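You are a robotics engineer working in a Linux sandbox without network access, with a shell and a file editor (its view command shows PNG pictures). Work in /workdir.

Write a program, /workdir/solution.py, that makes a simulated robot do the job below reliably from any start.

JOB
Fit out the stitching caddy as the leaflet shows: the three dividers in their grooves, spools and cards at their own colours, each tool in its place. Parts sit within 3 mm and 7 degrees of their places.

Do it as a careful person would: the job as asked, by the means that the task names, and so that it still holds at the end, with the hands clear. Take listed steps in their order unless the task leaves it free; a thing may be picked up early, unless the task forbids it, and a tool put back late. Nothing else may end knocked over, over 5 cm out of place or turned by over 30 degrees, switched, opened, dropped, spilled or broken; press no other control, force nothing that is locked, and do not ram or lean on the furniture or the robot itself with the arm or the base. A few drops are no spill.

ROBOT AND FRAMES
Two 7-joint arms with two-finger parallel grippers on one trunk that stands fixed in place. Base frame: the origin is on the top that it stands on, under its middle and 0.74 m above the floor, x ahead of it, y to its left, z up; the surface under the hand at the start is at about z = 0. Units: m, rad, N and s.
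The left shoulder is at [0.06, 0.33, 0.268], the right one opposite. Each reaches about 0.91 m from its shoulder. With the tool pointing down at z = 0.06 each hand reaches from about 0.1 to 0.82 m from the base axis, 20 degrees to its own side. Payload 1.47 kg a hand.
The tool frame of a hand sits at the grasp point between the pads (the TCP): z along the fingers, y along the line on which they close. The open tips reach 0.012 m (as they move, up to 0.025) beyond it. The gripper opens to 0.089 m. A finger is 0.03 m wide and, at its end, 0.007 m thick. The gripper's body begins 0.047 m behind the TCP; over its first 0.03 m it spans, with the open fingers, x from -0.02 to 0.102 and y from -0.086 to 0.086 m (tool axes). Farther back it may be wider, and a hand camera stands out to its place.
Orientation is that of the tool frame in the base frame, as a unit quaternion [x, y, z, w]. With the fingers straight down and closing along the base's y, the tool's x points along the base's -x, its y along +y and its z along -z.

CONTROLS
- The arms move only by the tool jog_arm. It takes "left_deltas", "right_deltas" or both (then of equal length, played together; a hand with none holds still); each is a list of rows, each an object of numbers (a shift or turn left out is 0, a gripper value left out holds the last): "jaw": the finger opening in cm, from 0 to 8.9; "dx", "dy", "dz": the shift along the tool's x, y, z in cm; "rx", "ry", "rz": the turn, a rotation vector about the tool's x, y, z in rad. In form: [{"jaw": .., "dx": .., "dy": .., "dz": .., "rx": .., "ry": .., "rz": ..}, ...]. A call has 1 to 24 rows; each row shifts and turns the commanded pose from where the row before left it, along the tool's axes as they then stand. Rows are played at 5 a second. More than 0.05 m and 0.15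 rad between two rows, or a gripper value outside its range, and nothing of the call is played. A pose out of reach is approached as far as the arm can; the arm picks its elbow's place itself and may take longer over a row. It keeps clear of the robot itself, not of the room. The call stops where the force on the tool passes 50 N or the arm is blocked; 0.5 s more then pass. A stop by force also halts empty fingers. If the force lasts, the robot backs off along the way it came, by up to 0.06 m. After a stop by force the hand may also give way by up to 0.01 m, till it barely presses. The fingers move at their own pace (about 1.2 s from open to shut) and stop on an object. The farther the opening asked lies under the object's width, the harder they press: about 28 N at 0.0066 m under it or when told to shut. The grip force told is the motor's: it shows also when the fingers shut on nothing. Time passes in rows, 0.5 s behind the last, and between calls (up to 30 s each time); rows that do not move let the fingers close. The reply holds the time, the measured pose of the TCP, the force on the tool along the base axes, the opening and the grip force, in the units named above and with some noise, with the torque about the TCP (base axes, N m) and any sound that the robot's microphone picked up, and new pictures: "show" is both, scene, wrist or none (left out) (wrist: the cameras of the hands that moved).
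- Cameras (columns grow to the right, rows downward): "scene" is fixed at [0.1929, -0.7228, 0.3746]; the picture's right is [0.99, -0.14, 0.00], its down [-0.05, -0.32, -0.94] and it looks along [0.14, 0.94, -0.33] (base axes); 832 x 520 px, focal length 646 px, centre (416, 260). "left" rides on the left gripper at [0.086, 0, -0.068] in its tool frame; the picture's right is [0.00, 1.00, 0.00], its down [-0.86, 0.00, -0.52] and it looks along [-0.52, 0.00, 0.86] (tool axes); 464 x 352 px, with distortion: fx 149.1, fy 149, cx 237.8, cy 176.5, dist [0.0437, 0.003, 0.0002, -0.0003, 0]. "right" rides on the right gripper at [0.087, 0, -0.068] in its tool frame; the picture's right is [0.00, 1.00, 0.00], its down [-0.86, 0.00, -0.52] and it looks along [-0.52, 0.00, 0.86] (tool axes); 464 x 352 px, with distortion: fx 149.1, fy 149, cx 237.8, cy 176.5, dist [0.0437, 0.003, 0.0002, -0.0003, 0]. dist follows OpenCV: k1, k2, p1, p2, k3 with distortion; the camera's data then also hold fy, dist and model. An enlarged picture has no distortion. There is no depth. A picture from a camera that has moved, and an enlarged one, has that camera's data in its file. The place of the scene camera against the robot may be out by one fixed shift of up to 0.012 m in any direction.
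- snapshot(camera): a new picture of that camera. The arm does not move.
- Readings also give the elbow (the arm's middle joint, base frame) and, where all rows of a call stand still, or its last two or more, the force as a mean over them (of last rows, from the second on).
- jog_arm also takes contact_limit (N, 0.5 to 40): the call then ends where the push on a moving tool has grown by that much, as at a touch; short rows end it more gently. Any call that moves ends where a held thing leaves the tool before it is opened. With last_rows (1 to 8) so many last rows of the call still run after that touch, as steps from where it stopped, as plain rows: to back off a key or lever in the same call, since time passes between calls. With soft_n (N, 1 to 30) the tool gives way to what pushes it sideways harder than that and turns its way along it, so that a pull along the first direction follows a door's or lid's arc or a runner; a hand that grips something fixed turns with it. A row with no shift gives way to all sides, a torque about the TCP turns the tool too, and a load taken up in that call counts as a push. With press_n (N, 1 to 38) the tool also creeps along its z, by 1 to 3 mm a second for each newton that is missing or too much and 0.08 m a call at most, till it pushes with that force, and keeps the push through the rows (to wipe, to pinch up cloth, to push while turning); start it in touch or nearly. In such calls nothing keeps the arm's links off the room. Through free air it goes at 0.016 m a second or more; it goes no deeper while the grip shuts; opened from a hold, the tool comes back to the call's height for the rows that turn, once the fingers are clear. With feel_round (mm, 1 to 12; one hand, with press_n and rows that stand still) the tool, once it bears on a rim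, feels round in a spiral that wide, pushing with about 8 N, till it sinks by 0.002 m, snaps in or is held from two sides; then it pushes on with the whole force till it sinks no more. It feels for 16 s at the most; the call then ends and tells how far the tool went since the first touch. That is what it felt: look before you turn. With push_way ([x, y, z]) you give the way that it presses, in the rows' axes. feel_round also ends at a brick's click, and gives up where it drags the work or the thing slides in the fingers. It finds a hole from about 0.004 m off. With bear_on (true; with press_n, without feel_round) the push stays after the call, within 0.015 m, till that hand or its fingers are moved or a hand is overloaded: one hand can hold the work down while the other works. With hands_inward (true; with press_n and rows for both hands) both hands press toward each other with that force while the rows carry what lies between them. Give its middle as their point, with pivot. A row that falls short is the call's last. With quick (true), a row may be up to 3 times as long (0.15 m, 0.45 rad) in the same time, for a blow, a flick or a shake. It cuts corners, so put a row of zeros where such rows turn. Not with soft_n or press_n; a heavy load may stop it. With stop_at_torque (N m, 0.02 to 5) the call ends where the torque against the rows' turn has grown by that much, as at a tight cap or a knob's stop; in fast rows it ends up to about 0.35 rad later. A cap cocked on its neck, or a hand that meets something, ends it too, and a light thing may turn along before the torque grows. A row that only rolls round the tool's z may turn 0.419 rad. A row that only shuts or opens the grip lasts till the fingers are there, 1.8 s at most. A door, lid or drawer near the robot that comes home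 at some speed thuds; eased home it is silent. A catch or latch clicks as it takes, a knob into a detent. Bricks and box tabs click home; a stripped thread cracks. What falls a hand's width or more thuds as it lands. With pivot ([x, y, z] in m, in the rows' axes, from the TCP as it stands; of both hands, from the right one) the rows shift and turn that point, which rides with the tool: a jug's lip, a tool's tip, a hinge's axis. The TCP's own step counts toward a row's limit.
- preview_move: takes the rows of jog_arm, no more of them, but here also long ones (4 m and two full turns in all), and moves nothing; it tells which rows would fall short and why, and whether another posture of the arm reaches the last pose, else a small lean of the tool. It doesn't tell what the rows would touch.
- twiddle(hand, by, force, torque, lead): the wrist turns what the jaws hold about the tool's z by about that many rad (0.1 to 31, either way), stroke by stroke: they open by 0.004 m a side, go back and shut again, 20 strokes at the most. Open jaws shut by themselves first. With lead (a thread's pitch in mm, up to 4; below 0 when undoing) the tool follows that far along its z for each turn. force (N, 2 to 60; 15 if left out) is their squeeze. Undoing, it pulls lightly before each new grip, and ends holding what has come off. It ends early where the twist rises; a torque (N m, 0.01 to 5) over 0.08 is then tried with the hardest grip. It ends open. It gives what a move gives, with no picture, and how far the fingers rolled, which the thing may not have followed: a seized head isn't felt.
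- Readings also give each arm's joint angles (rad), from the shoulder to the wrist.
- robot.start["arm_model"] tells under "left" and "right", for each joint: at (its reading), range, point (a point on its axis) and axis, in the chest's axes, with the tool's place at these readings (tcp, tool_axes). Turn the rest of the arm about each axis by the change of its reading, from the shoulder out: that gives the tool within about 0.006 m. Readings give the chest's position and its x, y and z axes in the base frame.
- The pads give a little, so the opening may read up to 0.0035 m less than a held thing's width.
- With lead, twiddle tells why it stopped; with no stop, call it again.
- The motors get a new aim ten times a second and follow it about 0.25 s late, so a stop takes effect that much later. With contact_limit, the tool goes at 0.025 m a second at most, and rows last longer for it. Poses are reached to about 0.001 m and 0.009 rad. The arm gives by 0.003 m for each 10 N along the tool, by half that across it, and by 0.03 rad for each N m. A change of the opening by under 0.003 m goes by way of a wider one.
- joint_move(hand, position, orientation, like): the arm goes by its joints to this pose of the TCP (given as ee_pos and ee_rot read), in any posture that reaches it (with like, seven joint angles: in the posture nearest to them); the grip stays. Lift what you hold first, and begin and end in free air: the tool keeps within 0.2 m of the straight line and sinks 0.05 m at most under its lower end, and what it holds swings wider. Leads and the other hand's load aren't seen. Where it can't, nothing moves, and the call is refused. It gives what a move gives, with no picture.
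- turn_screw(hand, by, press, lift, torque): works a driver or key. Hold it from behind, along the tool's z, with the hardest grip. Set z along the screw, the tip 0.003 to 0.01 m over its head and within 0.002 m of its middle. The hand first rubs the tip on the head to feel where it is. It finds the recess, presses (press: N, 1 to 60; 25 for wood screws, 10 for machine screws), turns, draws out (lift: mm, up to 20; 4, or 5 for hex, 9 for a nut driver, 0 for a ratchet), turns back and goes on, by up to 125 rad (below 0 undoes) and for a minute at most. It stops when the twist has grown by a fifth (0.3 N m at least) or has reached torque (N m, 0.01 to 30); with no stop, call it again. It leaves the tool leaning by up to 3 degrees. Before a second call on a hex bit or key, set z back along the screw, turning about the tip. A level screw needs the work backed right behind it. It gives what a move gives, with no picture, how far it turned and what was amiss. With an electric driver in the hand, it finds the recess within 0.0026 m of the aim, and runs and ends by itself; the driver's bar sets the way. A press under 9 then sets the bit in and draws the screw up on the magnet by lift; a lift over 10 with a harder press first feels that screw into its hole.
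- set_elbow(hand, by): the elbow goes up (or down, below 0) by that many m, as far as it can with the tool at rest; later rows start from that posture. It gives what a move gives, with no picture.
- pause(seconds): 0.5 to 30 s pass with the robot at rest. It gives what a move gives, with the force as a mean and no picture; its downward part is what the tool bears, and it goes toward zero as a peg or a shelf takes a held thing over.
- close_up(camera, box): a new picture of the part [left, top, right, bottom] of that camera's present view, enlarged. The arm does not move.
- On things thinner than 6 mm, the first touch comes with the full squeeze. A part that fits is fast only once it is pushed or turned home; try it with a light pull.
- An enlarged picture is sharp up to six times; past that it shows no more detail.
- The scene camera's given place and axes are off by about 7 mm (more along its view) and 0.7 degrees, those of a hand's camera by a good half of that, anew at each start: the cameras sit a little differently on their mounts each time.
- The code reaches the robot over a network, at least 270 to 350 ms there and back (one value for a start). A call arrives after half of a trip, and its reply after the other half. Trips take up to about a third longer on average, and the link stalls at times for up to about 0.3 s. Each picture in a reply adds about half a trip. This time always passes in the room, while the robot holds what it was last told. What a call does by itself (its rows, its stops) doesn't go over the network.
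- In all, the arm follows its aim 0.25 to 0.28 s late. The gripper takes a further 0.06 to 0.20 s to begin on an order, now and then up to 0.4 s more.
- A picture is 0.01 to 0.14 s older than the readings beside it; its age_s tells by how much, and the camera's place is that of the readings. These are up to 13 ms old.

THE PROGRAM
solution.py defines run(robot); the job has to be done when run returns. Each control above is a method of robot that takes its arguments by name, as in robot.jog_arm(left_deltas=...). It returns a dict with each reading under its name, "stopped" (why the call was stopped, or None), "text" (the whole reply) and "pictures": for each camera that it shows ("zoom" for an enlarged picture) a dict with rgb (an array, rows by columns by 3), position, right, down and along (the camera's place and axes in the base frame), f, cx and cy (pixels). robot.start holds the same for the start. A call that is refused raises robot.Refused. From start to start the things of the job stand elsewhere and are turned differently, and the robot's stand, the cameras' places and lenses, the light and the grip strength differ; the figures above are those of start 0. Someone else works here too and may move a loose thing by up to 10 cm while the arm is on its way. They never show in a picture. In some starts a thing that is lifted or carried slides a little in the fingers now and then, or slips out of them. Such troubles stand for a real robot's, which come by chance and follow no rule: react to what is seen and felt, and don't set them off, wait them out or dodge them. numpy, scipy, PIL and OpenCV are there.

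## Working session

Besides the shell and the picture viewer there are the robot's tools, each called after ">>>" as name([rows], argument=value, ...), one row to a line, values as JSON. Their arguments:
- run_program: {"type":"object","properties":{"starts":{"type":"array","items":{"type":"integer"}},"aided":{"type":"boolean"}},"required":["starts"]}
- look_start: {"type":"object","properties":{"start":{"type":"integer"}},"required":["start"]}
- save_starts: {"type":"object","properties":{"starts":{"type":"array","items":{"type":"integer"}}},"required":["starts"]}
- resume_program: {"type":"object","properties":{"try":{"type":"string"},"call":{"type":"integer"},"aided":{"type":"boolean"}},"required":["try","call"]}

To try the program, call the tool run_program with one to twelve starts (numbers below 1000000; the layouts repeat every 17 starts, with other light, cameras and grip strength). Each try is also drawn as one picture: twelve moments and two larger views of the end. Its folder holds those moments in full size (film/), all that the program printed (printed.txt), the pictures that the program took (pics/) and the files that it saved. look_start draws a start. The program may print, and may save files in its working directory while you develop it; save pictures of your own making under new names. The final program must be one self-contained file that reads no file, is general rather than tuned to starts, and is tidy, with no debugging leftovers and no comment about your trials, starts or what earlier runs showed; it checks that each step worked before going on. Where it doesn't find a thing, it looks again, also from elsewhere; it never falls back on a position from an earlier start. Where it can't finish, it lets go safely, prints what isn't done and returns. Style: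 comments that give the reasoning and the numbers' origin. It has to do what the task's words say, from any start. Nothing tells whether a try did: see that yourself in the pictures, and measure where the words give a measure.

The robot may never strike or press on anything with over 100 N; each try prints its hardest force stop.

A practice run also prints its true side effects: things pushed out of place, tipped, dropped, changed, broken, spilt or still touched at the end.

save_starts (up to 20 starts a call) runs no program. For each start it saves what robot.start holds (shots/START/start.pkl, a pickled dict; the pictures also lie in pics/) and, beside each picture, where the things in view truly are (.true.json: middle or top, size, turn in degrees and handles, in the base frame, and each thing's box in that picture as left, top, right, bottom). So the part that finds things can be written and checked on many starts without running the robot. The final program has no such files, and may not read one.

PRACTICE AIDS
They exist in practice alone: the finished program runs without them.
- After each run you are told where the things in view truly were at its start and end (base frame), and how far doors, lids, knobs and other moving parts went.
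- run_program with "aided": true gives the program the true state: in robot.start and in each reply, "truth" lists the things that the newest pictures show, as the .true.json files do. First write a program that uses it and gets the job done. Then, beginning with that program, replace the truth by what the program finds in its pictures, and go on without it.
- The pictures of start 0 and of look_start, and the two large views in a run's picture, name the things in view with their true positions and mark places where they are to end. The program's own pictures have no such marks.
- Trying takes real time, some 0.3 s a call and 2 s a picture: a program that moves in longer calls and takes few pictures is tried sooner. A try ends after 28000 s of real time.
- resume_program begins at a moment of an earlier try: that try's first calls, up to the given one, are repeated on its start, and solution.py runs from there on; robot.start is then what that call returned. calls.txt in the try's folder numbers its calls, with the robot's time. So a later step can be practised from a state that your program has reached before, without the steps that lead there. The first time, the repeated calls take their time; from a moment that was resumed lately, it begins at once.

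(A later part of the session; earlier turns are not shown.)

```bash
cd /workdir && wc -l src/*.py dev/hooks.py && ls runs | tail -20 && cat src/10_geometry.py src/20_shape.py
```

```text
   72 src/10_geometry.py
  223 src/20_shape.py
  169 src/30_things.py
   33 src/35_gripper.py
  179 src/40_views.py
  130 src/50_search.py
  230 src/60_hand.py
  294 src/70_scene.py
   52 src/75_grips.py
  391 src/80_job.py
   79 dev/hooks.py
 1852 total
009_start15
009_start2
009_start3
009_start5
010_start0
011_start0
012_start0
012_start1
012_start2
012_start3
013_start0
014_start0
014_start3
015_start0
016_start0
016_start1
016_start12
016_start2
016_start5
016_start9
import collections
import functools
import itertools
import math

import cv2
import numpy as np
from scipy.optimize import least_squares
from scipy.spatial import ConvexHull, cKDTree
from scipy.spatial.transform import Rotation

MM = 1e-3
UP = np.array([0.0, 0.0, 1.0])


# ---------------------------------------------------------------------------
# Poses are 4 x 4 matrices, in metres.
# ---------------------------------------------------------------------------

def pose(position=(0, 0, 0), axes=None):
    matrix = np.eye(4)
    matrix[:3, 3] = position
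    if axes is not None:
        matrix[:3, :3] = axes
    return matrix


def turn(vector):
    return Rotation.from_rotvec(vector).as_matrix()


def upright(x, y, yaw=0.0, z=0.0):
    return pose((x, y, z), turn(UP * yaw))


def nudge(six):
    """The pose of a shift (first three numbers) and a rotation vector."""
    return pose(six[:3], turn(six[3:]))


def shifted(where, shift):
    return pose(shift) @ where


def tilt_of(matrix):
    """How far a pose's z is from straight up."""
    return math.acos(np.clip(matrix[2, 2], -1, 1))


def inverse(matrix):
    return pose(-matrix[:3, :3].T @ matrix[:3, 3], matrix[:3, :3].T)


def carry(matrix, points):
    return np.asarray(points) @ matrix[:3, :3].T + matrix[:3, 3]


def rotation_of(matrix):
    return Rotation.from_matrix(matrix[:3, :3]).as_rotvec()


def yaw_of(matrix):
    return math.atan2(matrix[1, 0], matrix[0, 0])


def unit(vector):
    vector = np.asarray(vector, float)
    return vector / (np.linalg.norm(vector, axis=-1, keepdims=True) + 1e-12)


def wrap(angle):
    return (angle + math.pi) % (2 * math.pi) - math.pi


# ---------------------------------------------------------------------------
# Shapes. One description of a thing serves for its edges in a picture, for
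# what it hides, and for keeping the hand clear of it.
# ---------------------------------------------------------------------------

class Shape:
    """A union of prisms and turned bodies. Sizes are given in mm."""

    EDGE_STEP = 2.0       # mm between the points that are tried on an edge
    MAX_FACES = 14        # a twelve-sided drum with its two lids

    def __init__(self):
        self.planes = np.zeros((0, self.MAX_FACES, 4))   # convex pieces
        self.colours = []                                # one name a piece
        self.balls = np.zeros((0, 4))                    # and a ball round it
        self.corners = np.zeros((0, 3))
        self.edge_rows = np.zeros((0, 13))   # point, tangent, two normals, always shown
        self.cones = []

    def piece(self, corners, colour):
        corners = np.asarray(corners, float) * MM
        faces = ConvexHull(corners).equations
        faces = faces[np.unique(faces.round(5) + 0.0, axis=0, return_index=True)[1]]
        padded = np.resize(faces, (self.MAX_FACES, 4))
        self.planes = np.concatenate([self.planes, padded[None]])
        self.colours.append(colour)
        middle = (corners.min(0) + corners.max(0)) / 2
        self.balls = np.vstack([self.balls, [*middle, np.linalg.norm(corners - middle, axis=1).max()]])
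        self.corners = np.vstack([self.corners, corners])
        return self

    def add_edge(self, points, tangents, normal_a, normal_b, marked):
        columns = [np.asarray(points) * MM, tangents, normal_a, normal_b]
        rows = np.hstack([np.broadcast_to(c, (len(points), 3)) for c in columns]
                         + [np.full((len(points), 1), float(marked))])
        self.edge_rows = np.vstack([self.edge_rows, rows])

    def line(self, a, b, normal_a, normal_b, marked=True):
        a, b = np.array(a, float), np.array(b, float)
        # A short edge, as at a board's end, may be all that tells one direction: it gets more points.
        length = np.linalg.norm(b - a)
        count = round(max(length / self.EDGE_STEP, min(length * 1.2, 7)) + 0.013)
        share = (np.arange(count)[:, None] + 0.5) / count
        self.add_edge(a + share * (b - a), unit(b - a), normal_a, normal_b, marked)

    def box(self, xs, ys, zs, colour, edges=True):
        spans = [sorted(xs), sorted(ys), sorted(zs)]
        self.piece(list(itertools.product(*spans)), colour)
        if edges:
            axes = np.eye(3)
            for along in range(3):
                u, v = (along + 1) % 3, (along + 2) % 3
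                for i, j in itertools.product((0, 1), repeat=2):
                    foot = axes[u] * spans[u][i] + axes[v] * spans[v][j]
                    self.line(foot + axes[along] * spans[along][0], foot + axes[along] * spans[along][1],
                              axes[u] * (2 * i - 1), axes[v] * (2 * j - 1))
        return self

    def outline(self, corners, thickness):
        """The edges of a board in the x-z plane, with its wood on the left of the way round."""
        sides = list(zip(corners, corners[1:] + corners[:1]))
        normals = [unit([b[1] - a[1], 0, a[0] - b[0]]) for a, b in sides]
        half = thickness / 2
        for k, (a, b) in enumerate(sides):
            for sign in (-1, 1):
                self.line((a[0], sign * half, a[1]), (b[0], sign * half, b[1]), normals[k], (0, sign, 0))
            if normals[k] @ normals[k - 1] < 0.8:
                self.line((a[0], -half, a[1]), (a[0], half, a[1]), normals[k], normals[k - 1])
        return self

    def slab(self, corners, thickness, colour):
        """A convex piece of such a board."""
        return self.piece([(x, s * thickness / 2, z) for x, z in corners for s in (-1, 1)], colour)

    def bundle(self, corners, low, high, colour):
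        """A soft upright body with this section (anticlockwise): only its contour shows."""
        self.piece([(x, y, z) for x, y in corners for z in (low, high)], colour)
        sides = list(zip(corners, corners[1:] + corners[:1]))
        normals = [unit([b[1] - a[1], a[0] - b[0], 0]) for a, b in sides]
        for k, (a, b) in enumerate(sides):
            self.line((*a, low), (*a, high), normals[k], normals[k - 1], marked=False)
            self.line((*a, low), (*b, low), normals[k], -UP, marked=False)
            self.line((*a, high), (*b, high), normals[k], UP, marked=False)
        return self

    def lathe(self, x, y, profile, bore=0.0):
        """A turned body: (radius, height, colour of the stretch below) from the foot up."""
        centre = np.array([x, y, 0.0])

        def circle(radius, height, angles):
            return centre + np.stack([radius * np.cos(angles), radius * np.sin(angles),
                                      np.full(len(angles), float(height))], 1)

        twelve = np.arange(13) * math.pi / 6
        for (r0, z0, _), (r1, z1, colour) in zip(profile, profile[1:]):
            if z1 > z0 and bore:
                for k in range(12):
                    self.piece(np.vstack([circle(r, z, twelve[k:k + 2]) for r, z in
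                                          ((r0, z0), (r1, z1), (bore * 1.04, z0), (bore * 1.04, z1))]), colour)
            elif z1 > z0:
                self.piece(np.vstack([circle(r0, z0, twelve[:12]), circle(r1, z1, twelve[:12])]), colour)
        foot, head = profile[0], profile[-1]
        path = [(bore, foot[1], foot[2])] + list(profile) + [(bore, head[1], head[2])]
        if bore:
            path.append((bore, foot[1], head[2]))
        normals = [unit([b[1] - a[1], a[0] - b[0]]) for a, b in zip(path, path[1:])]
        for k in range(1, len(path) - 1):
            radius, height, colour = path[k]
            count = max(12, round(2 * math.pi * radius / self.EDGE_STEP + 0.013))
            angles = np.arange(count) * 2 * math.pi / count
            outward = np.stack([np.cos(angles), np.sin(angles), np.zeros(count)], 1)
            below, above = (outward * n[0] + UP * n[1] for n in normals[k - 1:k + 1])
            marked = normals[k - 1] @ normals[k] < 0.5 or colour != path[k + 1][2]
            self.add_edge(circle(radius, height, angles), np.cross(UP, outward), below, above, marked)
        self.cones += [(centre * MM, a[0] * MM, a[1] * MM, b[0] * MM, b[1] * MM)
                       for a, b in zip(profile, profile[1:]) if b[1] - a[1] > 1.0]
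        return self

    def all_edges(self, eye):
        """Edge points, their tangents, and which of them face an eye (all in the shape's frame)."""
        rows = self.edge_rows
        sight = unit(eye - rows[:, :3])
        a, b = (sight * rows[:, 6:9]).sum(1), (sight * rows[:, 9:12]).sum(1)
        shown = np.where(rows[:, 12] > 0, np.maximum(a, b) > 0, a * b < 0)
        points, tangents, shown = [rows[:, :3]], [rows[:, 3:6]], [shown]
        for centre, r0, z0, r1, z1 in self.cones:
            # The sight grazes a cone where its normal stands square to the sight.
            offset = eye - centre
            cosine = (r0 + (offset[2] - z0) * (r1 - r0) / (z1 - z0)) / (math.hypot(*offset[:2]) + 1e-9)
            count = max(1, round((z1 - z0) / MM / self.EDGE_STEP * 1.5 + 0.013))
            share = (np.arange(count)[:, None] + 0.5) / count
            for sign in (-1, 1):
                angle = math.atan2(offset[1], offset[0]) + sign * math.acos(np.clip(cosine, -1, 1))
                outward = np.array([math.cos(angle), math.sin(angle), 0])
                low, high = centre + outward * r0 + UP * z0, centre + outward * r1 + UP * z1
                points.append(low + share * (high - low))
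                tangents.append(np.tile(unit(high - low), (count, 1)))
                shown.append(np.full(count, abs(cosine) < 0.95))
        return np.vstack(points), np.vstack(tangents), np.concatenate(shown)

    def entry(self, eye, points):
        """Where the sight from an eye to each point first enters the shape (1 is at the
        point, infinity is never), and through which piece."""
        sights = (points - eye).astype(np.float32)
        # Only a sight that meets the ball round a piece can meet the piece.
        to_balls = (self.balls[:, :3] - eye).astype(np.float32)
        nearest = unit(sights).astype(np.float32) @ to_balls.T
        rays, pieces = np.nonzero((to_balls ** 2).sum(1) - nearest ** 2 < self.balls[:, 3] ** 2)
        heights = (self.planes[..., :3] @ eye + self.planes[..., 3])[pieces]
        rates = np.einsum("nfk,nk->nf", self.planes[pieces, :, :3], sights[rays])
        cross = -heights / np.where(np.abs(rates) < 1e-9, 1e-9, rates)
        enter = np.where(rates <= -1e-9, cross, 0).max(1)
        met = enter < np.where(rates > -1e-9, cross, np.inf).min(1)
        table = np.full(nearest.shape, np.inf, np.float32)
        table[rays[met], pieces[met]] = enter[met]
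        return table.min(1), table.argmin(1)

    def distance(self, points):
        """How far points are outside the shape; near a corner it tells a little too little."""
        heights = points @ self.planes[..., :3].reshape(-1, 3).T + self.planes[..., 3].ravel()
        return heights.reshape(len(points), -1, self.MAX_FACES).max(2).min(1)

    def surface(self):
        """Points all over the outside, their normals and their colours, found by casting rays."""
        chance = np.random.default_rng(0)
        low, high = self.corners.min(0), self.corners.max(0)
        points, pieces = [], []
        for eye in unit(chance.normal(size=(60, 3))):
            aims = chance.uniform(low, high, (150, 3))
            share, piece = self.entry(eye, aims)
            met = np.isfinite(share)
            points.append(eye + (aims[met] - eye) * share[met, None])
            pieces.append(piece[met])
        points, pieces = np.vstack(points), np.concatenate(pieces)
        planes = self.planes[pieces]
        face = (np.einsum("nfk,nk->nf", planes[..., :3], points) + planes[..., 3]).argmax(1)
        order = chance.permutation(len(points))
        return points[order], planes[order, face[order], :3], np.array(self.colours)[pieces[order]]

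    def swatches(self):
        """For each colour: a few points that bear it, with their normals, and as many points
        4 mm outside, with the ways out to them. A small mark gets more than its share."""
        points, normals, colours = self.surface
        names, counts = np.unique(colours, return_counts=True)
        shares = np.sqrt(counts) / np.sqrt(counts).sum()
        around = np.random.default_rng(0).uniform(points.min(0) - 0.015, points.max(0) + 0.015, (4000, 3))
        gap, nearest = cKDTree(points).query(around)
        ways = unit(around - points[nearest])
        halo = points[nearest] + ways * 0.004
        hull = ConvexHull(self.corners).equations
        outside = (gap > 0.008) & ((halo @ hull[:, :3].T + hull[:, 3]).max(1) > 0.001)
        result = {}
        for name, share in zip(names, shares):
            count = round(share * (90 + 20 * len(names)))
            on = np.flatnonzero(colours == name)[:count]
            off = np.flatnonzero((colours[nearest] == name) & outside)[:count]
            result[name] = points[on], normals[on], halo[off], ways[off]
        return result

    def cloud(self):
        """Points on the edges and faces, to keep the hand clear of."""
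        return np.vstack([self.edge_rows[:, :3], self.surface[0][:400]])

    @property
    def middle(self):
        return (self.corners.min(0) + self.corners.max(0)) / 2

    @property
    def size(self):
        return np.ptp(self.corners, axis=0).max()


class Body:
    """Something with a pose that pictures can tell: a thing, or a camera on its mount."""

    def __init__(self, shape=None, where=None):
        self.shape = shape
        self.pose = where
```

```bash
cd /workdir && cat src/30_things.py src/35_gripper.py
```

```text
# ---------------------------------------------------------------------------
# The kit, in mm, as measured in enlarged pictures. Each part has its origin in
# the middle of its foot and z up; a flat part lies in its x-z plane. The caddy
# has x along its length, from the spools to the cards.
# ---------------------------------------------------------------------------

FLOOR = 8.0           # top of the caddy's felt
RIM = 35.8            # top of its walls
ROW = 36.0            # the two rows of places lie this far to either side
GROOVE = 38.0         # the short dividers stand this far from the middle
PEGS = {"blue": (-59, -ROW), "green": (-95, -ROW), "yellow": (-59, ROW), "red": (-95, ROW)}
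SLOTS = {"teal": (95, -ROW), "orange": (59, -ROW), "purple": (95, ROW), "pink": (59, ROW)}
RING, CUP, POST = (0, -ROW), (-17, ROW), (18, ROW)
SIDES = (-1, 1)


def caddy_shape():
    shape = Shape()
    long, wide, long_in, wide_in = 119.65, 74.65, 113.2, 68.2
    shape.box((-long_in, long_in), (-wide_in, wide_in), (0, FLOOR), "felt", edges=False)
    for s in SIDES:
        shape.box((-long, long), (s * wide_in, s * wide), (0, RIM), "walnut", edges=False)
        shape.box((s * long_in, s * long), (-wide, wide), (0, RIM), "walnut", edges=False)
        for x, y, z, out in ((long, wide, RIM, s), (long_in, wide_in, RIM, -s), (long_in, wide_in, FLOOR, -s)):
            shape.line((-x, s * y, z), (x, s * y, z), UP, (0, out, 0))
            shape.line((s * x, -y, z), (s * x, y, z), UP, (out, 0, 0))
        for k in SIDES:
            shape.box((s * long_in, s * (long_in - 4)), (k * 3.5, k * 7.45), (FLOOR, RIM), "walnut")
            for x in (-GROOVE, GROOVE):
                shape.box((x + k * 3.5, x + k * 7.45), (s * wide_in, s * (wide_in - 4)), (FLOOR, RIM), "walnut")
    for colour, (x, y) in PEGS.items():
        shape.lathe(x, y, [(11.9, FLOOR, colour), (11.9, FLOOR + 0.2, colour)])
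        shape.lathe(x, y, [(3.1, FLOOR, colour), (3.1, 30.25, colour), (2.15, 32, colour)])
    for colour, (x, y) in SLOTS.items():
        top = 16.6
        for s in SIDES:
            shape.box((x + s * 1.6, x + s * 5.85), (y - 21.9, y + 21.9), (FLOOR, top), colour, edges=False)
            shape.box((x - 5.85, x + 5.85), (y + s * 17.8, y + s * 21.9), (FLOOR, top), colour, edges=False)
            for dx, dy, z, out in ((5.85, 21.9, FLOOR, s), (5.85, 21.9, top, s), (1.6, 17.8, top, -s)):
                shape.line((x + s * dx, y - dy, z), (x + s * dx, y + dy, z), UP, (out, 0, 0))
                shape.line((x - dx, y + s * dy, z), (x + dx, y + s * dy, z), UP, (0, out, 0))
    shape.lathe(*RING, [(23.25, FLOOR, "oak"), (23.25, 15.2, "oak")], bore=19.7)
    shape.lathe(*CUP, [(13.3, FLOOR, "oak"), (13.3, 21.2, "oak")], bore=9.55)
    shape.lathe(*POST, [(r, z, "oak") for r, z in ((9.4, FLOOR), (9.4, 28), (6.1, 28), (6.1, 38.2), (5, 40.2))])
    return shape


def spool_shape(colour):
    return Shape().lathe(0, 0, [(14, 0, "beech"), (14.9, 0.9, "beech"), (14.9, 3, "beech"), (13.5, 4.9, "beech"),
                                (13.5, 34.9, colour), (14.9, 36.8, "beech"), (14.9, 38.9, "beech"),
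                                (14, 39.8, "oak")], bore=4.1)


def pincushion_shape():
    return Shape().lathe(0, 0, [(17.5, 0, "oak"), (18.9, 1.4, "oak"), (18.9, 28, "oak"), (17.85, 29.4, "oak"),
                                (19.2, 35.6, "velvet"), (15.7, 43.5, "velvet"), (13.2, 45.8, "velvet"),
                                (3, 48, "velvet")])


def needle_case_shape():
    return Shape().lathe(0, 0, [(8.0, 0, "enamel"), (8.87, 1.5, "enamel"), (8.87, 46, "enamel"), (8.87, 49, "brass"),
                                (8.87, 62, "enamel"), (6.9, 65, "enamel"), (2, 67, "enamel")])


def thimble_shape():
    return Shape().lathe(0, 0, [(r, z, "steel") for r, z in ((9.7, 0), (9.7, 1.8), (8.95, 2.5), (7.63, 19), (5.7, 21.6))])


def mirrored(half):
    """A whole outline from its right half, which runs from the foot to the top."""
    return half + [(-x, z) for x, z in reversed(half)]


def card_shape(colour):
    floss = [(7.6, -3.8), (12.9, -2.6), (13.8, -0.8), (13.8, 0.8), (12.9, 2.6), (7.6, 3.8)]
    shape = Shape().bundle(mirrored(floss), 12.9, 33.1, colour)
    for tab in ([(15.5, 0), (17, 1.5), (17, 11.1), (13, 12.1)], [(13, 34), (17, 35), (17, 44.5), (15.5, 46)]):
        shape.slab(mirrored(tab), 2.1, "white").outline(mirrored(tab), 2.1)
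    return shape


def short_divider_shape():
    shape = Shape().outline([(-67.3, 0), (67.3, 0), (67.3, 28), (5.35, 28), (3.6, 26.25), (3.6, 13.7),
                             (-3.6, 13.7), (-3.6, 26.25), (-5.35, 28), (-67.3, 28)], 5.9)
    for xs, zs in (((-67.3, 67.3), (0, 13.7)), ((-67.3, -3.6), (13.7, 28)), ((3.6, 67.3), (13.7, 28))):
        shape.box(xs, (-2.95, 2.95), zs, "oak", edges=False)
    return shape


def handle_divider_shape():
    shape = Shape()
    shape.outline(mirrored([(34.5, 0), (34.5, 14.4), (41.5, 14.4), (41.5, 0), (112.4, 0), (112.4, 28), (62, 28),
                            (43, 69), (40.7, 72.8), (34.6, 75.5)]), 5.9)
    shape.outline(mirrored([(23, 61.4), (28, 56.9), (28, 48.4), (23, 43.9)]), 5.9)
    for half in ([(34.5, 0), (34.5, 14.4)], [(112.4, 14.4), (112.4, 28)], [(62, 28), (54.6, 43.9)],
                 [(46.5, 61.4), (40.7, 72.8), (34.6, 75.5)]):
        shape.slab(mirrored(half), 5.9, "oak")
    for s in SIDES:
        shape.slab([(s * 28, 43.9), (s * 54.6, 43.9), (s * 46.5, 61.4), (s * 28, 61.4)], 5.9, "oak")
        shape.box((s * 41.5, s * 112.4), (-2.95, 2.95), (0, 14.4), "oak", edges=False)
    return shape


def rack_shape(length, width, height, colour):
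    return Shape().box((-length / 2, length / 2), (-width / 2, width / 2), (0, height), colour)


class Thing(Body):
    """key is the colour to look for; after a turn by period about its z it looks the same (0: round)."""

    def __init__(self, name, shape, key, period):
        super().__init__(shape)
        self.name, self.key, self.period = name, key, period
        self.lost = True      # then its pose, if it has one, is only where it was last seen

    @property
    def middle(self):
        return carry(self.pose, self.shape.middle)

    @property
    def cloud(self):
        return carry(self.pose, self.shape.cloud)

    def resting(self, tilt, height=0.0):
        """Its pose when it is tipped over by this angle with its lowest point at this height."""
        tipped = pose(axes=turn([tilt, 0, 0] if self.period else [0, tilt, 0]))
        return shifted(tipped, UP * (height - carry(tipped, self.shape.corners)[:, 2].min()))


class Part(Thing):
    """place: x, y, z and turn of its seat in the caddy. entry: height of the rim that its foot
    meets first, and play: how far it may be off there along its x and y. The pads take it at the
    height hold, where it is width wide."""

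    def __init__(self, name, shape, key, period, place, entry, play, hold, width):
        super().__init__(name, shape, key, period)
        x, y, z, yaw = place
        self.seat = upright(x * MM, y * MM, yaw, z * MM)
        self.entry, self.hold, self.width = (entry - z) * MM, hold * MM, width * MM
        self.play = np.array(play) * MM
        self.reversible = name.endswith(("spool", "card"))    # both its ends are alike
        self.seated = False

    @property
    def alike(self):
        """The turns that leave it as it is."""
        count = 2 if self.period else 24
        turns = [upright(0, 0, 2 * math.pi * k / count) for k in range(count)]
        upended = pose(2 * self.shape.middle, turn([0, math.pi, 0]))
        return turns + [spin @ upended for spin in turns if self.reversible]


def parts_in_order():
    """The leaflet's steps: short dividers, spools, cards, tools, and the handle divider last."""
    flat, across = math.pi, math.pi / 2
    parts = [Part("short divider", short_divider_shape(), "oak", flat,
                  (s * GROOVE, 0, FLOOR, across), RIM, (0.9, 0.55), 22, 5.9) for s in SIDES]
    # The pads stay above the caddy's walls on a spool, and above the floss on a card.
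    parts += [Part(f"{colour} spool", spool_shape(colour), colour, 0,
                   (*xy, FLOOR, 0), 32, (1.1, 1.1), 37, 29.8) for colour, xy in PEGS.items()]
    parts += [Part(f"{colour} card", card_shape(colour), colour, flat,
                   (*xy, FLOOR, across), 16.6, (1.5, 0.55), 44, 2.1) for colour, xy in SLOTS.items()]
    return parts + [
        Part("thimble", thimble_shape(), "steel", 0, (*POST, 28, 0), 40.2, (1.5, 1.5), 13, 17.6),
        Part("needle case", needle_case_shape(), "enamel", 0, (*CUP, FLOOR, 0), 21.2, (0.8, 0.8), 54, 17.7),
        Part("pincushion", pincushion_shape(), "velvet", 0, (*RING, FLOOR, 0), 15.2, (0.8, 0.8), 28, 38),
        Part("handle divider", handle_divider_shape(), "oak", flat, (0, 0, FLOOR, 0), RIM, (0.8, 0.55), 64, 5.9)]


# ---------------------------------------------------------------------------
# The gripper, in mm along the tool's axes: the sizes that are given, and what
# each hand's camera shows of its own fingers and of the other hand.
# ---------------------------------------------------------------------------

WIDE_OPEN = 0.089
# Where a hand's camera is said to sit. The camera's place in a picture is steadier
# than the reading of the tool's pose, so the tool's pose is taken from it.
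CAMERA_SEAT = pose((0.0865, 0, -0.068), np.array([[0, 1, 0], [-0.8556, 0, -0.5176], [-0.5176, 0, 0.8556]]).T)


def tip_depth(opening):
    """How far the fingertips reach beyond the TCP: the fingers swing on 55 mm links."""
    return (math.sqrt(55 ** 2 - (opening / MM / 2 - 9) ** 2) - 29.9) * MM


@functools.cache
def gripper_shape(opening_mm, whole=True):
    """The whole hand, or only what its own camera sees of it."""
    shape = Shape()
    pad, tip = opening_mm / 2, tip_depth(opening_mm * MM) / MM
    for s in SIDES:
        shape.box((-15, 15), (s * pad, s * (pad + 7)), (tip - 40, tip), "black")
        shape.box((-9, 9), (s * (pad + 7), s * (pad + 14)), (tip - 40, tip - 11), "black", edges=False)
        link = [(pad + 2, tip - 38), (pad + 18, tip - 38), (55 + opening_mm * 0.42, -42), (pad * 0.5, -55)]
        shape.piece([(x, s * y, z) for x in (-13, 13) for y, z in link], "black")
    shape.box((-27, 27), (-55, 55), (-80, -47), "white", edges=False)
    if whole:
        shape.box((-58, 50), (-55, 55), (-260, -80), "white", edges=False)
        shape.box((27, 104), (-18, 18), (-110, -62), "black", edges=False)
    return shape
```

```bash
cd /workdir && cat src/40_views.py src/50_search.py
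```

```text
# ---------------------------------------------------------------------------
# Pictures, and fitting the edges of a shape to them.
# ---------------------------------------------------------------------------

# The tones of the colours (see View.tone), less that of the table in the same camera.
COLOURS = {
    "table": (0, 0, 0), "felt": (0.17, -0.20, -0.11), "walnut": (0.38, -0.29, -0.91),
    "oak": (0.33, -0.42, -0.30), "beech": (0.31, -0.36, -0.13), "birch": (0.22, -0.28, 0.03),
    "pine": (0.34, -0.46, -0.16), "red": (0.95, -0.05, -1.0), "yellow": (0.29, -0.85, -0.50),
    "green": (-0.17, -0.48, -0.95), "blue": (-0.14, 0.29, -0.90), "teal": (-0.48, -0.10, -0.82),
    "orange": (0.70, -0.66, -0.65), "purple": (0.38, 0.33, -0.75), "pink": (0.64, 0.09, -0.40),
    "velvet": (0.88, -0.05, -0.59), "enamel": (-0.42, 0.0, -0.82), "brass": (0.2, -0.5, -0.5),
    "steel": (0.06, -0.03, -0.15), "white": (0.14, -0.11, -0.03),
}


class View:
    """An enlarged picture (these have no distortion), with the fingers as they stood in it."""

    # Brightness and two colour differences: an edge may show in any of them.
    CHANNELS = np.array([[0.33, 0.34, 0.33], [1, -1, 0], [0.5, 0.5, -1]], np.float32)

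    def __init__(self, picture, camera, fingers=None):
        left, _, right = np.linalg.svd(np.stack([picture[k] for k in ("right", "down", "along")], 1))
        self.told = pose(picture["position"], left @ right)
        self.camera = camera
        self.fingers = fingers
        self.focal = picture["f"]
        self.centre = np.array([picture["cx"], picture["cy"]]) - 0.5   # told from the pixel's corner
        self.rgb = np.asarray(picture["rgb"])
        self.size = np.array(self.rgb.shape[1::-1])
        self.maps = {}

    @property
    def pose(self):
        return self.told @ self.camera.pose

    def channels(self):
        return cv2.GaussianBlur(self.rgb.astype(np.float32), (0, 0), 0.7) @ self.CHANNELS.T

    def tone(self):
        """log(red / green), log(blue / green) and log(brightness); the 8 calms the grain in the dark."""
        logs = np.log(cv2.GaussianBlur(self.rgb.astype(np.float32), (0, 0), 1.0) + 8)
        return logs @ np.array([[1, -1, 0], [0, -1, 1], [1 / 3] * 3], np.float32).T

    def clear(self):
        """1 where the hand's own fingers are not in the picture."""
        mask = np.ones(self.rgb.shape[:2], np.uint8)
        for corners in self.fingers.shape.corners.reshape(-1, 8, 3):
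            pixels = self.project(carry(self.fingers.pose, corners))[0]
            cv2.fillConvexPoly(mask, cv2.convexHull(pixels.round().astype(np.int32)), 0)
        return cv2.erode(mask, np.ones((5, 5), np.uint8))

    def likeness(self, colour):
        """From 0 to 255: how like that colour each pixel is."""
        if colour not in self.maps:
            red, blue, light = cv2.split(self.tone - self.camera.table)
            mean_red, mean_blue, mean_light = COLOURS[colour]
            strength, hue = math.hypot(mean_red, mean_blue), math.atan2(mean_blue, mean_red)
            # Shade and sheen change how strong a colour looks by a quarter, but hardly its hue.
            along = (red * math.cos(hue) + blue * math.sin(hue) - strength) / (0.018 + 0.22 * strength)
            across = (blue * math.cos(hue) - red * math.sin(hue)) / (0.018 + 0.06 * strength)
            off = along ** 2 + across ** 2 + ((light - mean_light) / 0.4) ** 2
            result = 255 / (1 + (off / 4) ** 2)
            if colour != "table":
                result *= 1 - self.likeness("table") / np.float32(255)
            self.maps[colour] = result.astype(np.uint8)
        return self.maps[colour]

    def rays(self, pixels):
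        return np.column_stack([(pixels - self.centre) / self.focal, np.ones(len(pixels))]) @ self.pose[:3, :3].T

    def pixels(self, local):
        """The pixels of points in the camera's frame, and which of them are in the picture."""
        depth = np.maximum(local[..., 2:], 0.01)
        pixels = local[..., :2] / depth * self.focal + self.centre
        return pixels, (local[..., 2] > 0.01) & ((pixels > 3) & (pixels < self.size - 4)).all(-1)

    def project(self, points):
        return self.pixels(carry(inverse(self.pose), points))

    def hidden(self, points, bodies):
        """Which points lie behind the fingers or behind one of these bodies."""
        eye = self.pose[:3, 3]
        short_of_point = 1 - 0.6 * MM / np.linalg.norm(points - eye, axis=1)
        result = np.zeros(len(points), bool)
        for body in list(bodies) + ([self.fingers] if self.fingers else []):
            into = inverse(body.pose)
            result |= body.shape.entry(carry(into, eye), carry(into, points))[0] < short_of_point
        return result

    def in_shade(self, points):
        """Which points lie between nearly shut pads, where it is too dark to see an edge."""
        _, half_gap, tip = np.abs(self.fingers.shape.corners[3])
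        x, y, z = carry(inverse(self.fingers.pose), points).T
        return (half_gap < 0.004) & (np.abs(x + 0.002) < 0.016) & (np.abs(y) < 0.006) & (z < tip + 0.003)

    def nearest_edges(self, pixels, normals, reach):
        """How far along each normal the best edge lies, in pixels, and its strength."""
        steps = np.arange(-reach - 1.5, reach + 1.51, 0.5)
        along = normals[:, ::-1] * (-1, 1)
        profile = 0
        for offset in (-1.5, 0, 1.5):
            at = (pixels[:, None] + normals[:, None] * steps[:, None] + along[:, None] * offset).astype(np.float32)
            profile = profile + cv2.remap(self.channels, at[..., 0], at[..., 1], cv2.INTER_LINEAR,
                                          borderMode=cv2.BORDER_REPLICATE) / 3
        slope = np.linalg.norm(profile[:, 2:] - profile[:, :-2], axis=2)
        before, middle, after, steps = slope[:, :-2], slope[:, 1:-1], slope[:, 2:], steps[2:-2]
        merit = np.where((middle >= after) & (middle > before), middle * np.exp(-0.72 * (steps / reach) ** 2), 0)
        best = merit.argmax(1)
        a, b, c = (m[np.arange(len(best)), best] for m in (before, middle, after))
        return steps[best] + 0.25 * (a - c) / np.minimum(a - 2 * b + c, -1e-6), b * (merit.max(1) > 0)


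def edge_terms(view, body, others, reach):
    """For each edge point in sight: the miss in pixels, a weight, and how the miss changes
    with the poses of the body and of the camera."""
    to_camera = inverse(view.pose) @ body.pose
    points, tangents, shown = body.shape.all_edges(inverse(to_camera)[:3, 3])
    local = carry(to_camera, points)
    pixels, inside = view.pixels(local)
    keep = np.flatnonzero(shown & inside)
    placed = carry(body.pose, points[keep])
    keep = keep[~view.hidden(placed, {body, *others}) & ~view.in_shade(placed)]
    if not len(keep):
        return np.zeros(0), np.zeros(0), np.zeros((0, 6)), np.zeros((0, 6))
    points, local, pixels = points[keep], local[keep], pixels[keep]
    along = unit(view.pixels(local + tangents[keep] @ to_camera[:3, :3].T * 1e-4)[0] - pixels)
    normals = along[:, ::-1] * (-1, 1)
    miss, strength = view.nearest_edges(pixels, normals, max(1.5, reach * view.focal / np.median(local[:, 2])))
    depth = local[:, 2:]
    rate = np.hstack([normals, -(normals * local[:, :2]).sum(1, keepdims=True) / depth]) * view.focal / depth
    own = rate @ to_camera[:3, :3]
    # Grain alone makes slopes of up to some 4 grey levels a pixel; 20 is a plain edge.
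    weight = np.where(strength > 4, np.minimum(strength / 20, 1), 0)
    return miss, weight, np.hstack([own, np.cross(points, own)]), -np.hstack([rate, np.cross(local, rate)])


def fit(views, bodies, doubts, reaches, others=()):
    """Move bodies and cameras till the edges of the bodies lie on those in the pictures.

    doubts gives, for all that may move, how far it may be off: three shifts and three
    turns in its own axes. reaches (mm) tell how far to look for an edge, round by round.
    Returns the share of the edge points in sight that have met their edge, each counted by
    how much of the pose hangs on it."""
    movers = list(doubts)
    stiffness = 1 / np.maximum(np.concatenate([doubts[m] for m in movers]), 1e-7) ** 2
    total = np.zeros(len(stiffness))
    for reach in reaches:
        misses, weights, rates, scales = [], [], [], []
        for view, body in itertools.product(views, bodies):
            miss, weight, by_body, by_camera = edge_terms(view, body, [*bodies, *others], reach * MM)
            misses.append(miss)
            weights.append(weight)
            scales.append(np.linalg.norm(by_body[:, :3], axis=1))
            rates.append(np.hstack([by_body * (m is body) + by_camera * (m is view.camera) for m in movers]))
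        miss, weight, rate = np.concatenate(misses), np.concatenate(weights), np.vstack(rates)
        if np.count_nonzero(weight) < 8:
            return 0.0
        step = np.zeros(len(total))
        for _ in range(10):
            left = miss - rate @ step
            # While the reach is long, a point that is far from its edge still has a say.
            spread = max(0.3, 1.5 * np.median(np.abs(left[weight > 0])), 1.2 * (reach - reaches[-1]))
            # Neighbouring points err alike, so each counts as if it were good to 3 spreads.
            trust = weight / (1 + (left / spread) ** 2) / (3 * spread) ** 2
            step = np.linalg.solve((rate.T * trust) @ rate + np.diag(stiffness),
                                   (rate.T * trust) @ miss - stiffness * total)
        total += step
        for mover, six in zip(movers, step.reshape(-1, 6)):
            mover.pose = mover.pose @ nudge(six)
    met = (weight > 0) & (np.abs(miss - rate @ step) < np.maximum(1.2, 0.25 * MM * np.concatenate(scales)))
    leverage = (rate * np.linalg.solve(rate.T @ rate + np.diag(stiffness), rate.T).T).sum(1)
    return float(np.average(met, weights=leverage + leverage.mean() / 2))


# ---------------------------------------------------------------------------
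# Finding a thing by its colours: many poses are tried at once.
# ---------------------------------------------------------------------------

GOOD_FIT = 0.78       # of a thing in its true pose some 0.9 of the edges fit, in a false one under 0.6

Finding = collections.namedtuple("Finding", "merit share pose")


def table_tone(views):
    """The tone of the pale blue table: the commonest one near where it usually lies."""
    tones = np.vstack([view.tone[::6, ::6].reshape(-1, 3) for view in views])
    tones = tones[(np.hypot(tones[:, 0] + 0.09, tones[:, 1] - 0.04) < 0.13) & (tones[:, 2] > 4.6)]
    crowd = cKDTree(tones[::8, :2]).query_ball_point(tones[::40, :2], 0.015, return_length=True)
    near = np.linalg.norm(tones[:, :2] - tones[::40][crowd.argmax(), :2], axis=1) < 0.02
    return np.median(tones[near], 0)


def colour_score(views, shape, poses, doubt=0.3):
    """For each pose, from 0 to 1: how far the shape's colours are where it would be, and
    are not just outside it. doubt is how many blank views count against all of them."""
    total, weight = np.zeros(len(poses)), np.full(len(poses), doubt)
    for view in views:
        to_camera = (inverse(view.pose) @ poses).astype(np.float32)
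        centres = to_camera[:, :3, :3] @ shape.middle + to_camera[:, :3, 3]
        margin = shape.size / 2 * view.focal / np.maximum(centres[:, 2:], 0.05)
        near = (np.abs(view.pixels(centres)[0] - view.size / 2) < view.size / 2 + margin).all(1)
        if not near.any():
            continue
        axes, origins = to_camera[near, :3, :3], to_camera[near, None, :3, 3]
        sight = np.einsum("nij,ni->nj", axes, -unit(centres[near]))

        def sample(points, weights, colour):
            pixels, inside = view.pixels(points.astype(np.float32) @ axes.transpose(0, 2, 1) + origins)
            column, row = np.where(inside[..., None], pixels + 0.5, 0).astype(int).transpose(2, 0, 1)
            seen = weights * inside * view.clear[row, column]
            return np.array([(seen * view.likeness(colour)[row, column]).sum(1) / 255, seen.sum(1), weights.sum(1)])

        on = off = 0
        for colour, (points, normals, halo, ways) in shape.swatches.items():
            on = on + sample(points, np.maximum(sight @ normals.T, 0), colour)
            off = off + sample(halo, np.abs(sight @ ways.T) < 0.35, colour)
        share = on[1] / (on[2] + 1e-6)
        total[near] += share * (on[0] / (on[1] + 1e-6) - (off[0] + 0.1) / (off[1] + 1))
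        weight[near] += share
    return total / weight


def jostle(shape, start, spread, count, chance):
    """Poses strewn round a start. spread: shifts along the shape's axes, turns about its middle."""
    steps = chance.normal(size=(count, 6)) * spread
    moves = np.tile(np.eye(4), (count, 1, 1))
    moves[:, :3, :3] = turn(steps[:, 3:])
    moves[:, :3, 3] = shape.middle + steps[:, :3] - moves[:, :3, :3] @ shape.middle
    return start @ moves


def polish(views, shape, start, spread, chance):
    """The pose near a start at which the colours fit best."""
    for k in range(4):
        poses = jostle(shape, start, np.multiply(spread, 0.55 ** k), 40 * np.count_nonzero(spread), chance)
        poses[0] = start
        start = poses[colour_score(views, shape, poses, doubt=0.05).argmax()]
    return start


def doubts_of(thing, where, shift):
    """How far a thing may be off this pose. One that stands on the table can only slide and turn."""
    angle = 2 * shift / thing.shape.size
    free = tilt_of(where) > 1e-3 or abs(where[2, 3]) > 1e-4
    return np.array([shift, shift, shift * free, angle * free, angle * free, angle * (thing.period > 0)])


def lock_on(views, thing, doubt, others=(), tries=4):
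    """Fit a thing's edges from its present pose; where few of them fit, try again from other
    poses near by. Returns the share of edges that fit."""
    chance = np.random.default_rng(0)
    start, best = thing.pose, (-1.0, thing.pose)
    first_reach = min(max(doubt[:3]) / MM, 5.0, thing.shape.size / MM / 10)
    for k in range(tries):
        if k:
            guess = jostle(thing.shape, start, np.multiply(doubt, 0.5 * (k > 1)), 1, chance)[0]
            thing.pose = polish(views, thing.shape, guess, doubt, chance)
        share = fit(views, [thing], {thing: doubt}, np.geomspace(max(first_reach, 1), 0.7, 6), others)
        best = max(best, (share, thing.pose), key=lambda entry: entry[0])
        if share > GOOD_FIT:
            break
        thing.pose = start
    share, thing.pose = best
    return share


def search(views, thing, rests, allowed, others=()):
    """The likeliest poses of a thing that lies in one of these ways, best first.
    Each patch of its key colour is tried at every turn; then its edges have to fit as well."""
    shape, chance, found = thing.shape, np.random.default_rng(0), []
    cell = max(shape.size / 25, 0.004)
    for rest in rests:
        period = thing.period if abs(rest[2, 2]) > 0.9 else 2 * math.pi
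        count = max(1, round(period / min(0.35, 0.025 / shape.size)))
        turned = np.array([upright(0, 0, period * k / count) @ rest for k in range(count)])
        keys = turned[:, :3, :3] @ shape.swatches[thing.key][0].mean(0) + turned[:, :3, 3]
        spots = []
        for view in views:
            rows, columns = np.nonzero((view.likeness(thing.key)[::3, ::3] > 150) & (view.clear[::3, ::3] > 0))
            rays, eye = view.rays(np.column_stack([columns, rows]) * 3.0), view.pose[:3, 3]
            rays = rays[rays[:, 2] < -0.3]
            spots.append(eye + rays * (keys[0, 2] - eye[2]) / rays[:, 2:])
        spots = np.unique(np.round(np.vstack(spots)[:, :2] / cell), axis=0) * cell
        spots = spots[allowed(spots)]
        if not len(spots):
            continue
        poses = np.tile(turned, (len(spots), 1, 1, 1))
        poses[..., :2, 3] += spots[:, None] - keys[:, :2]
        poses = poses.reshape(-1, 4, 4)
        scores = np.concatenate([colour_score(views, shape, poses[k:k + 3000]) for k in range(0, len(poses), 3000)])
        middles = poses[:, :3, :3] @ shape.middle + poses[:, :3, 3]
        for _ in range(4):
            best = scores.argmax()
            if scores[best] < 0.1:
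                break
            scores[np.linalg.norm(middles - middles[best], axis=1) < min(shape.size / 2, 0.03)] = 0
            doubt = doubts_of(thing, rest, cell)
            trial = Body(shape, polish(views, shape, poses[best], doubt, chance))
            near = [view for view in views if view.project(carry(trial.pose, shape.corners))[1].any()]
            share = lock_on(near, trial, doubt, others, tries=1)
            found.append(Finding(share * colour_score(views, shape, trial.pose[None])[0], share, trial.pose))
    return sorted(found, key=lambda finding: -finding.merit)
```

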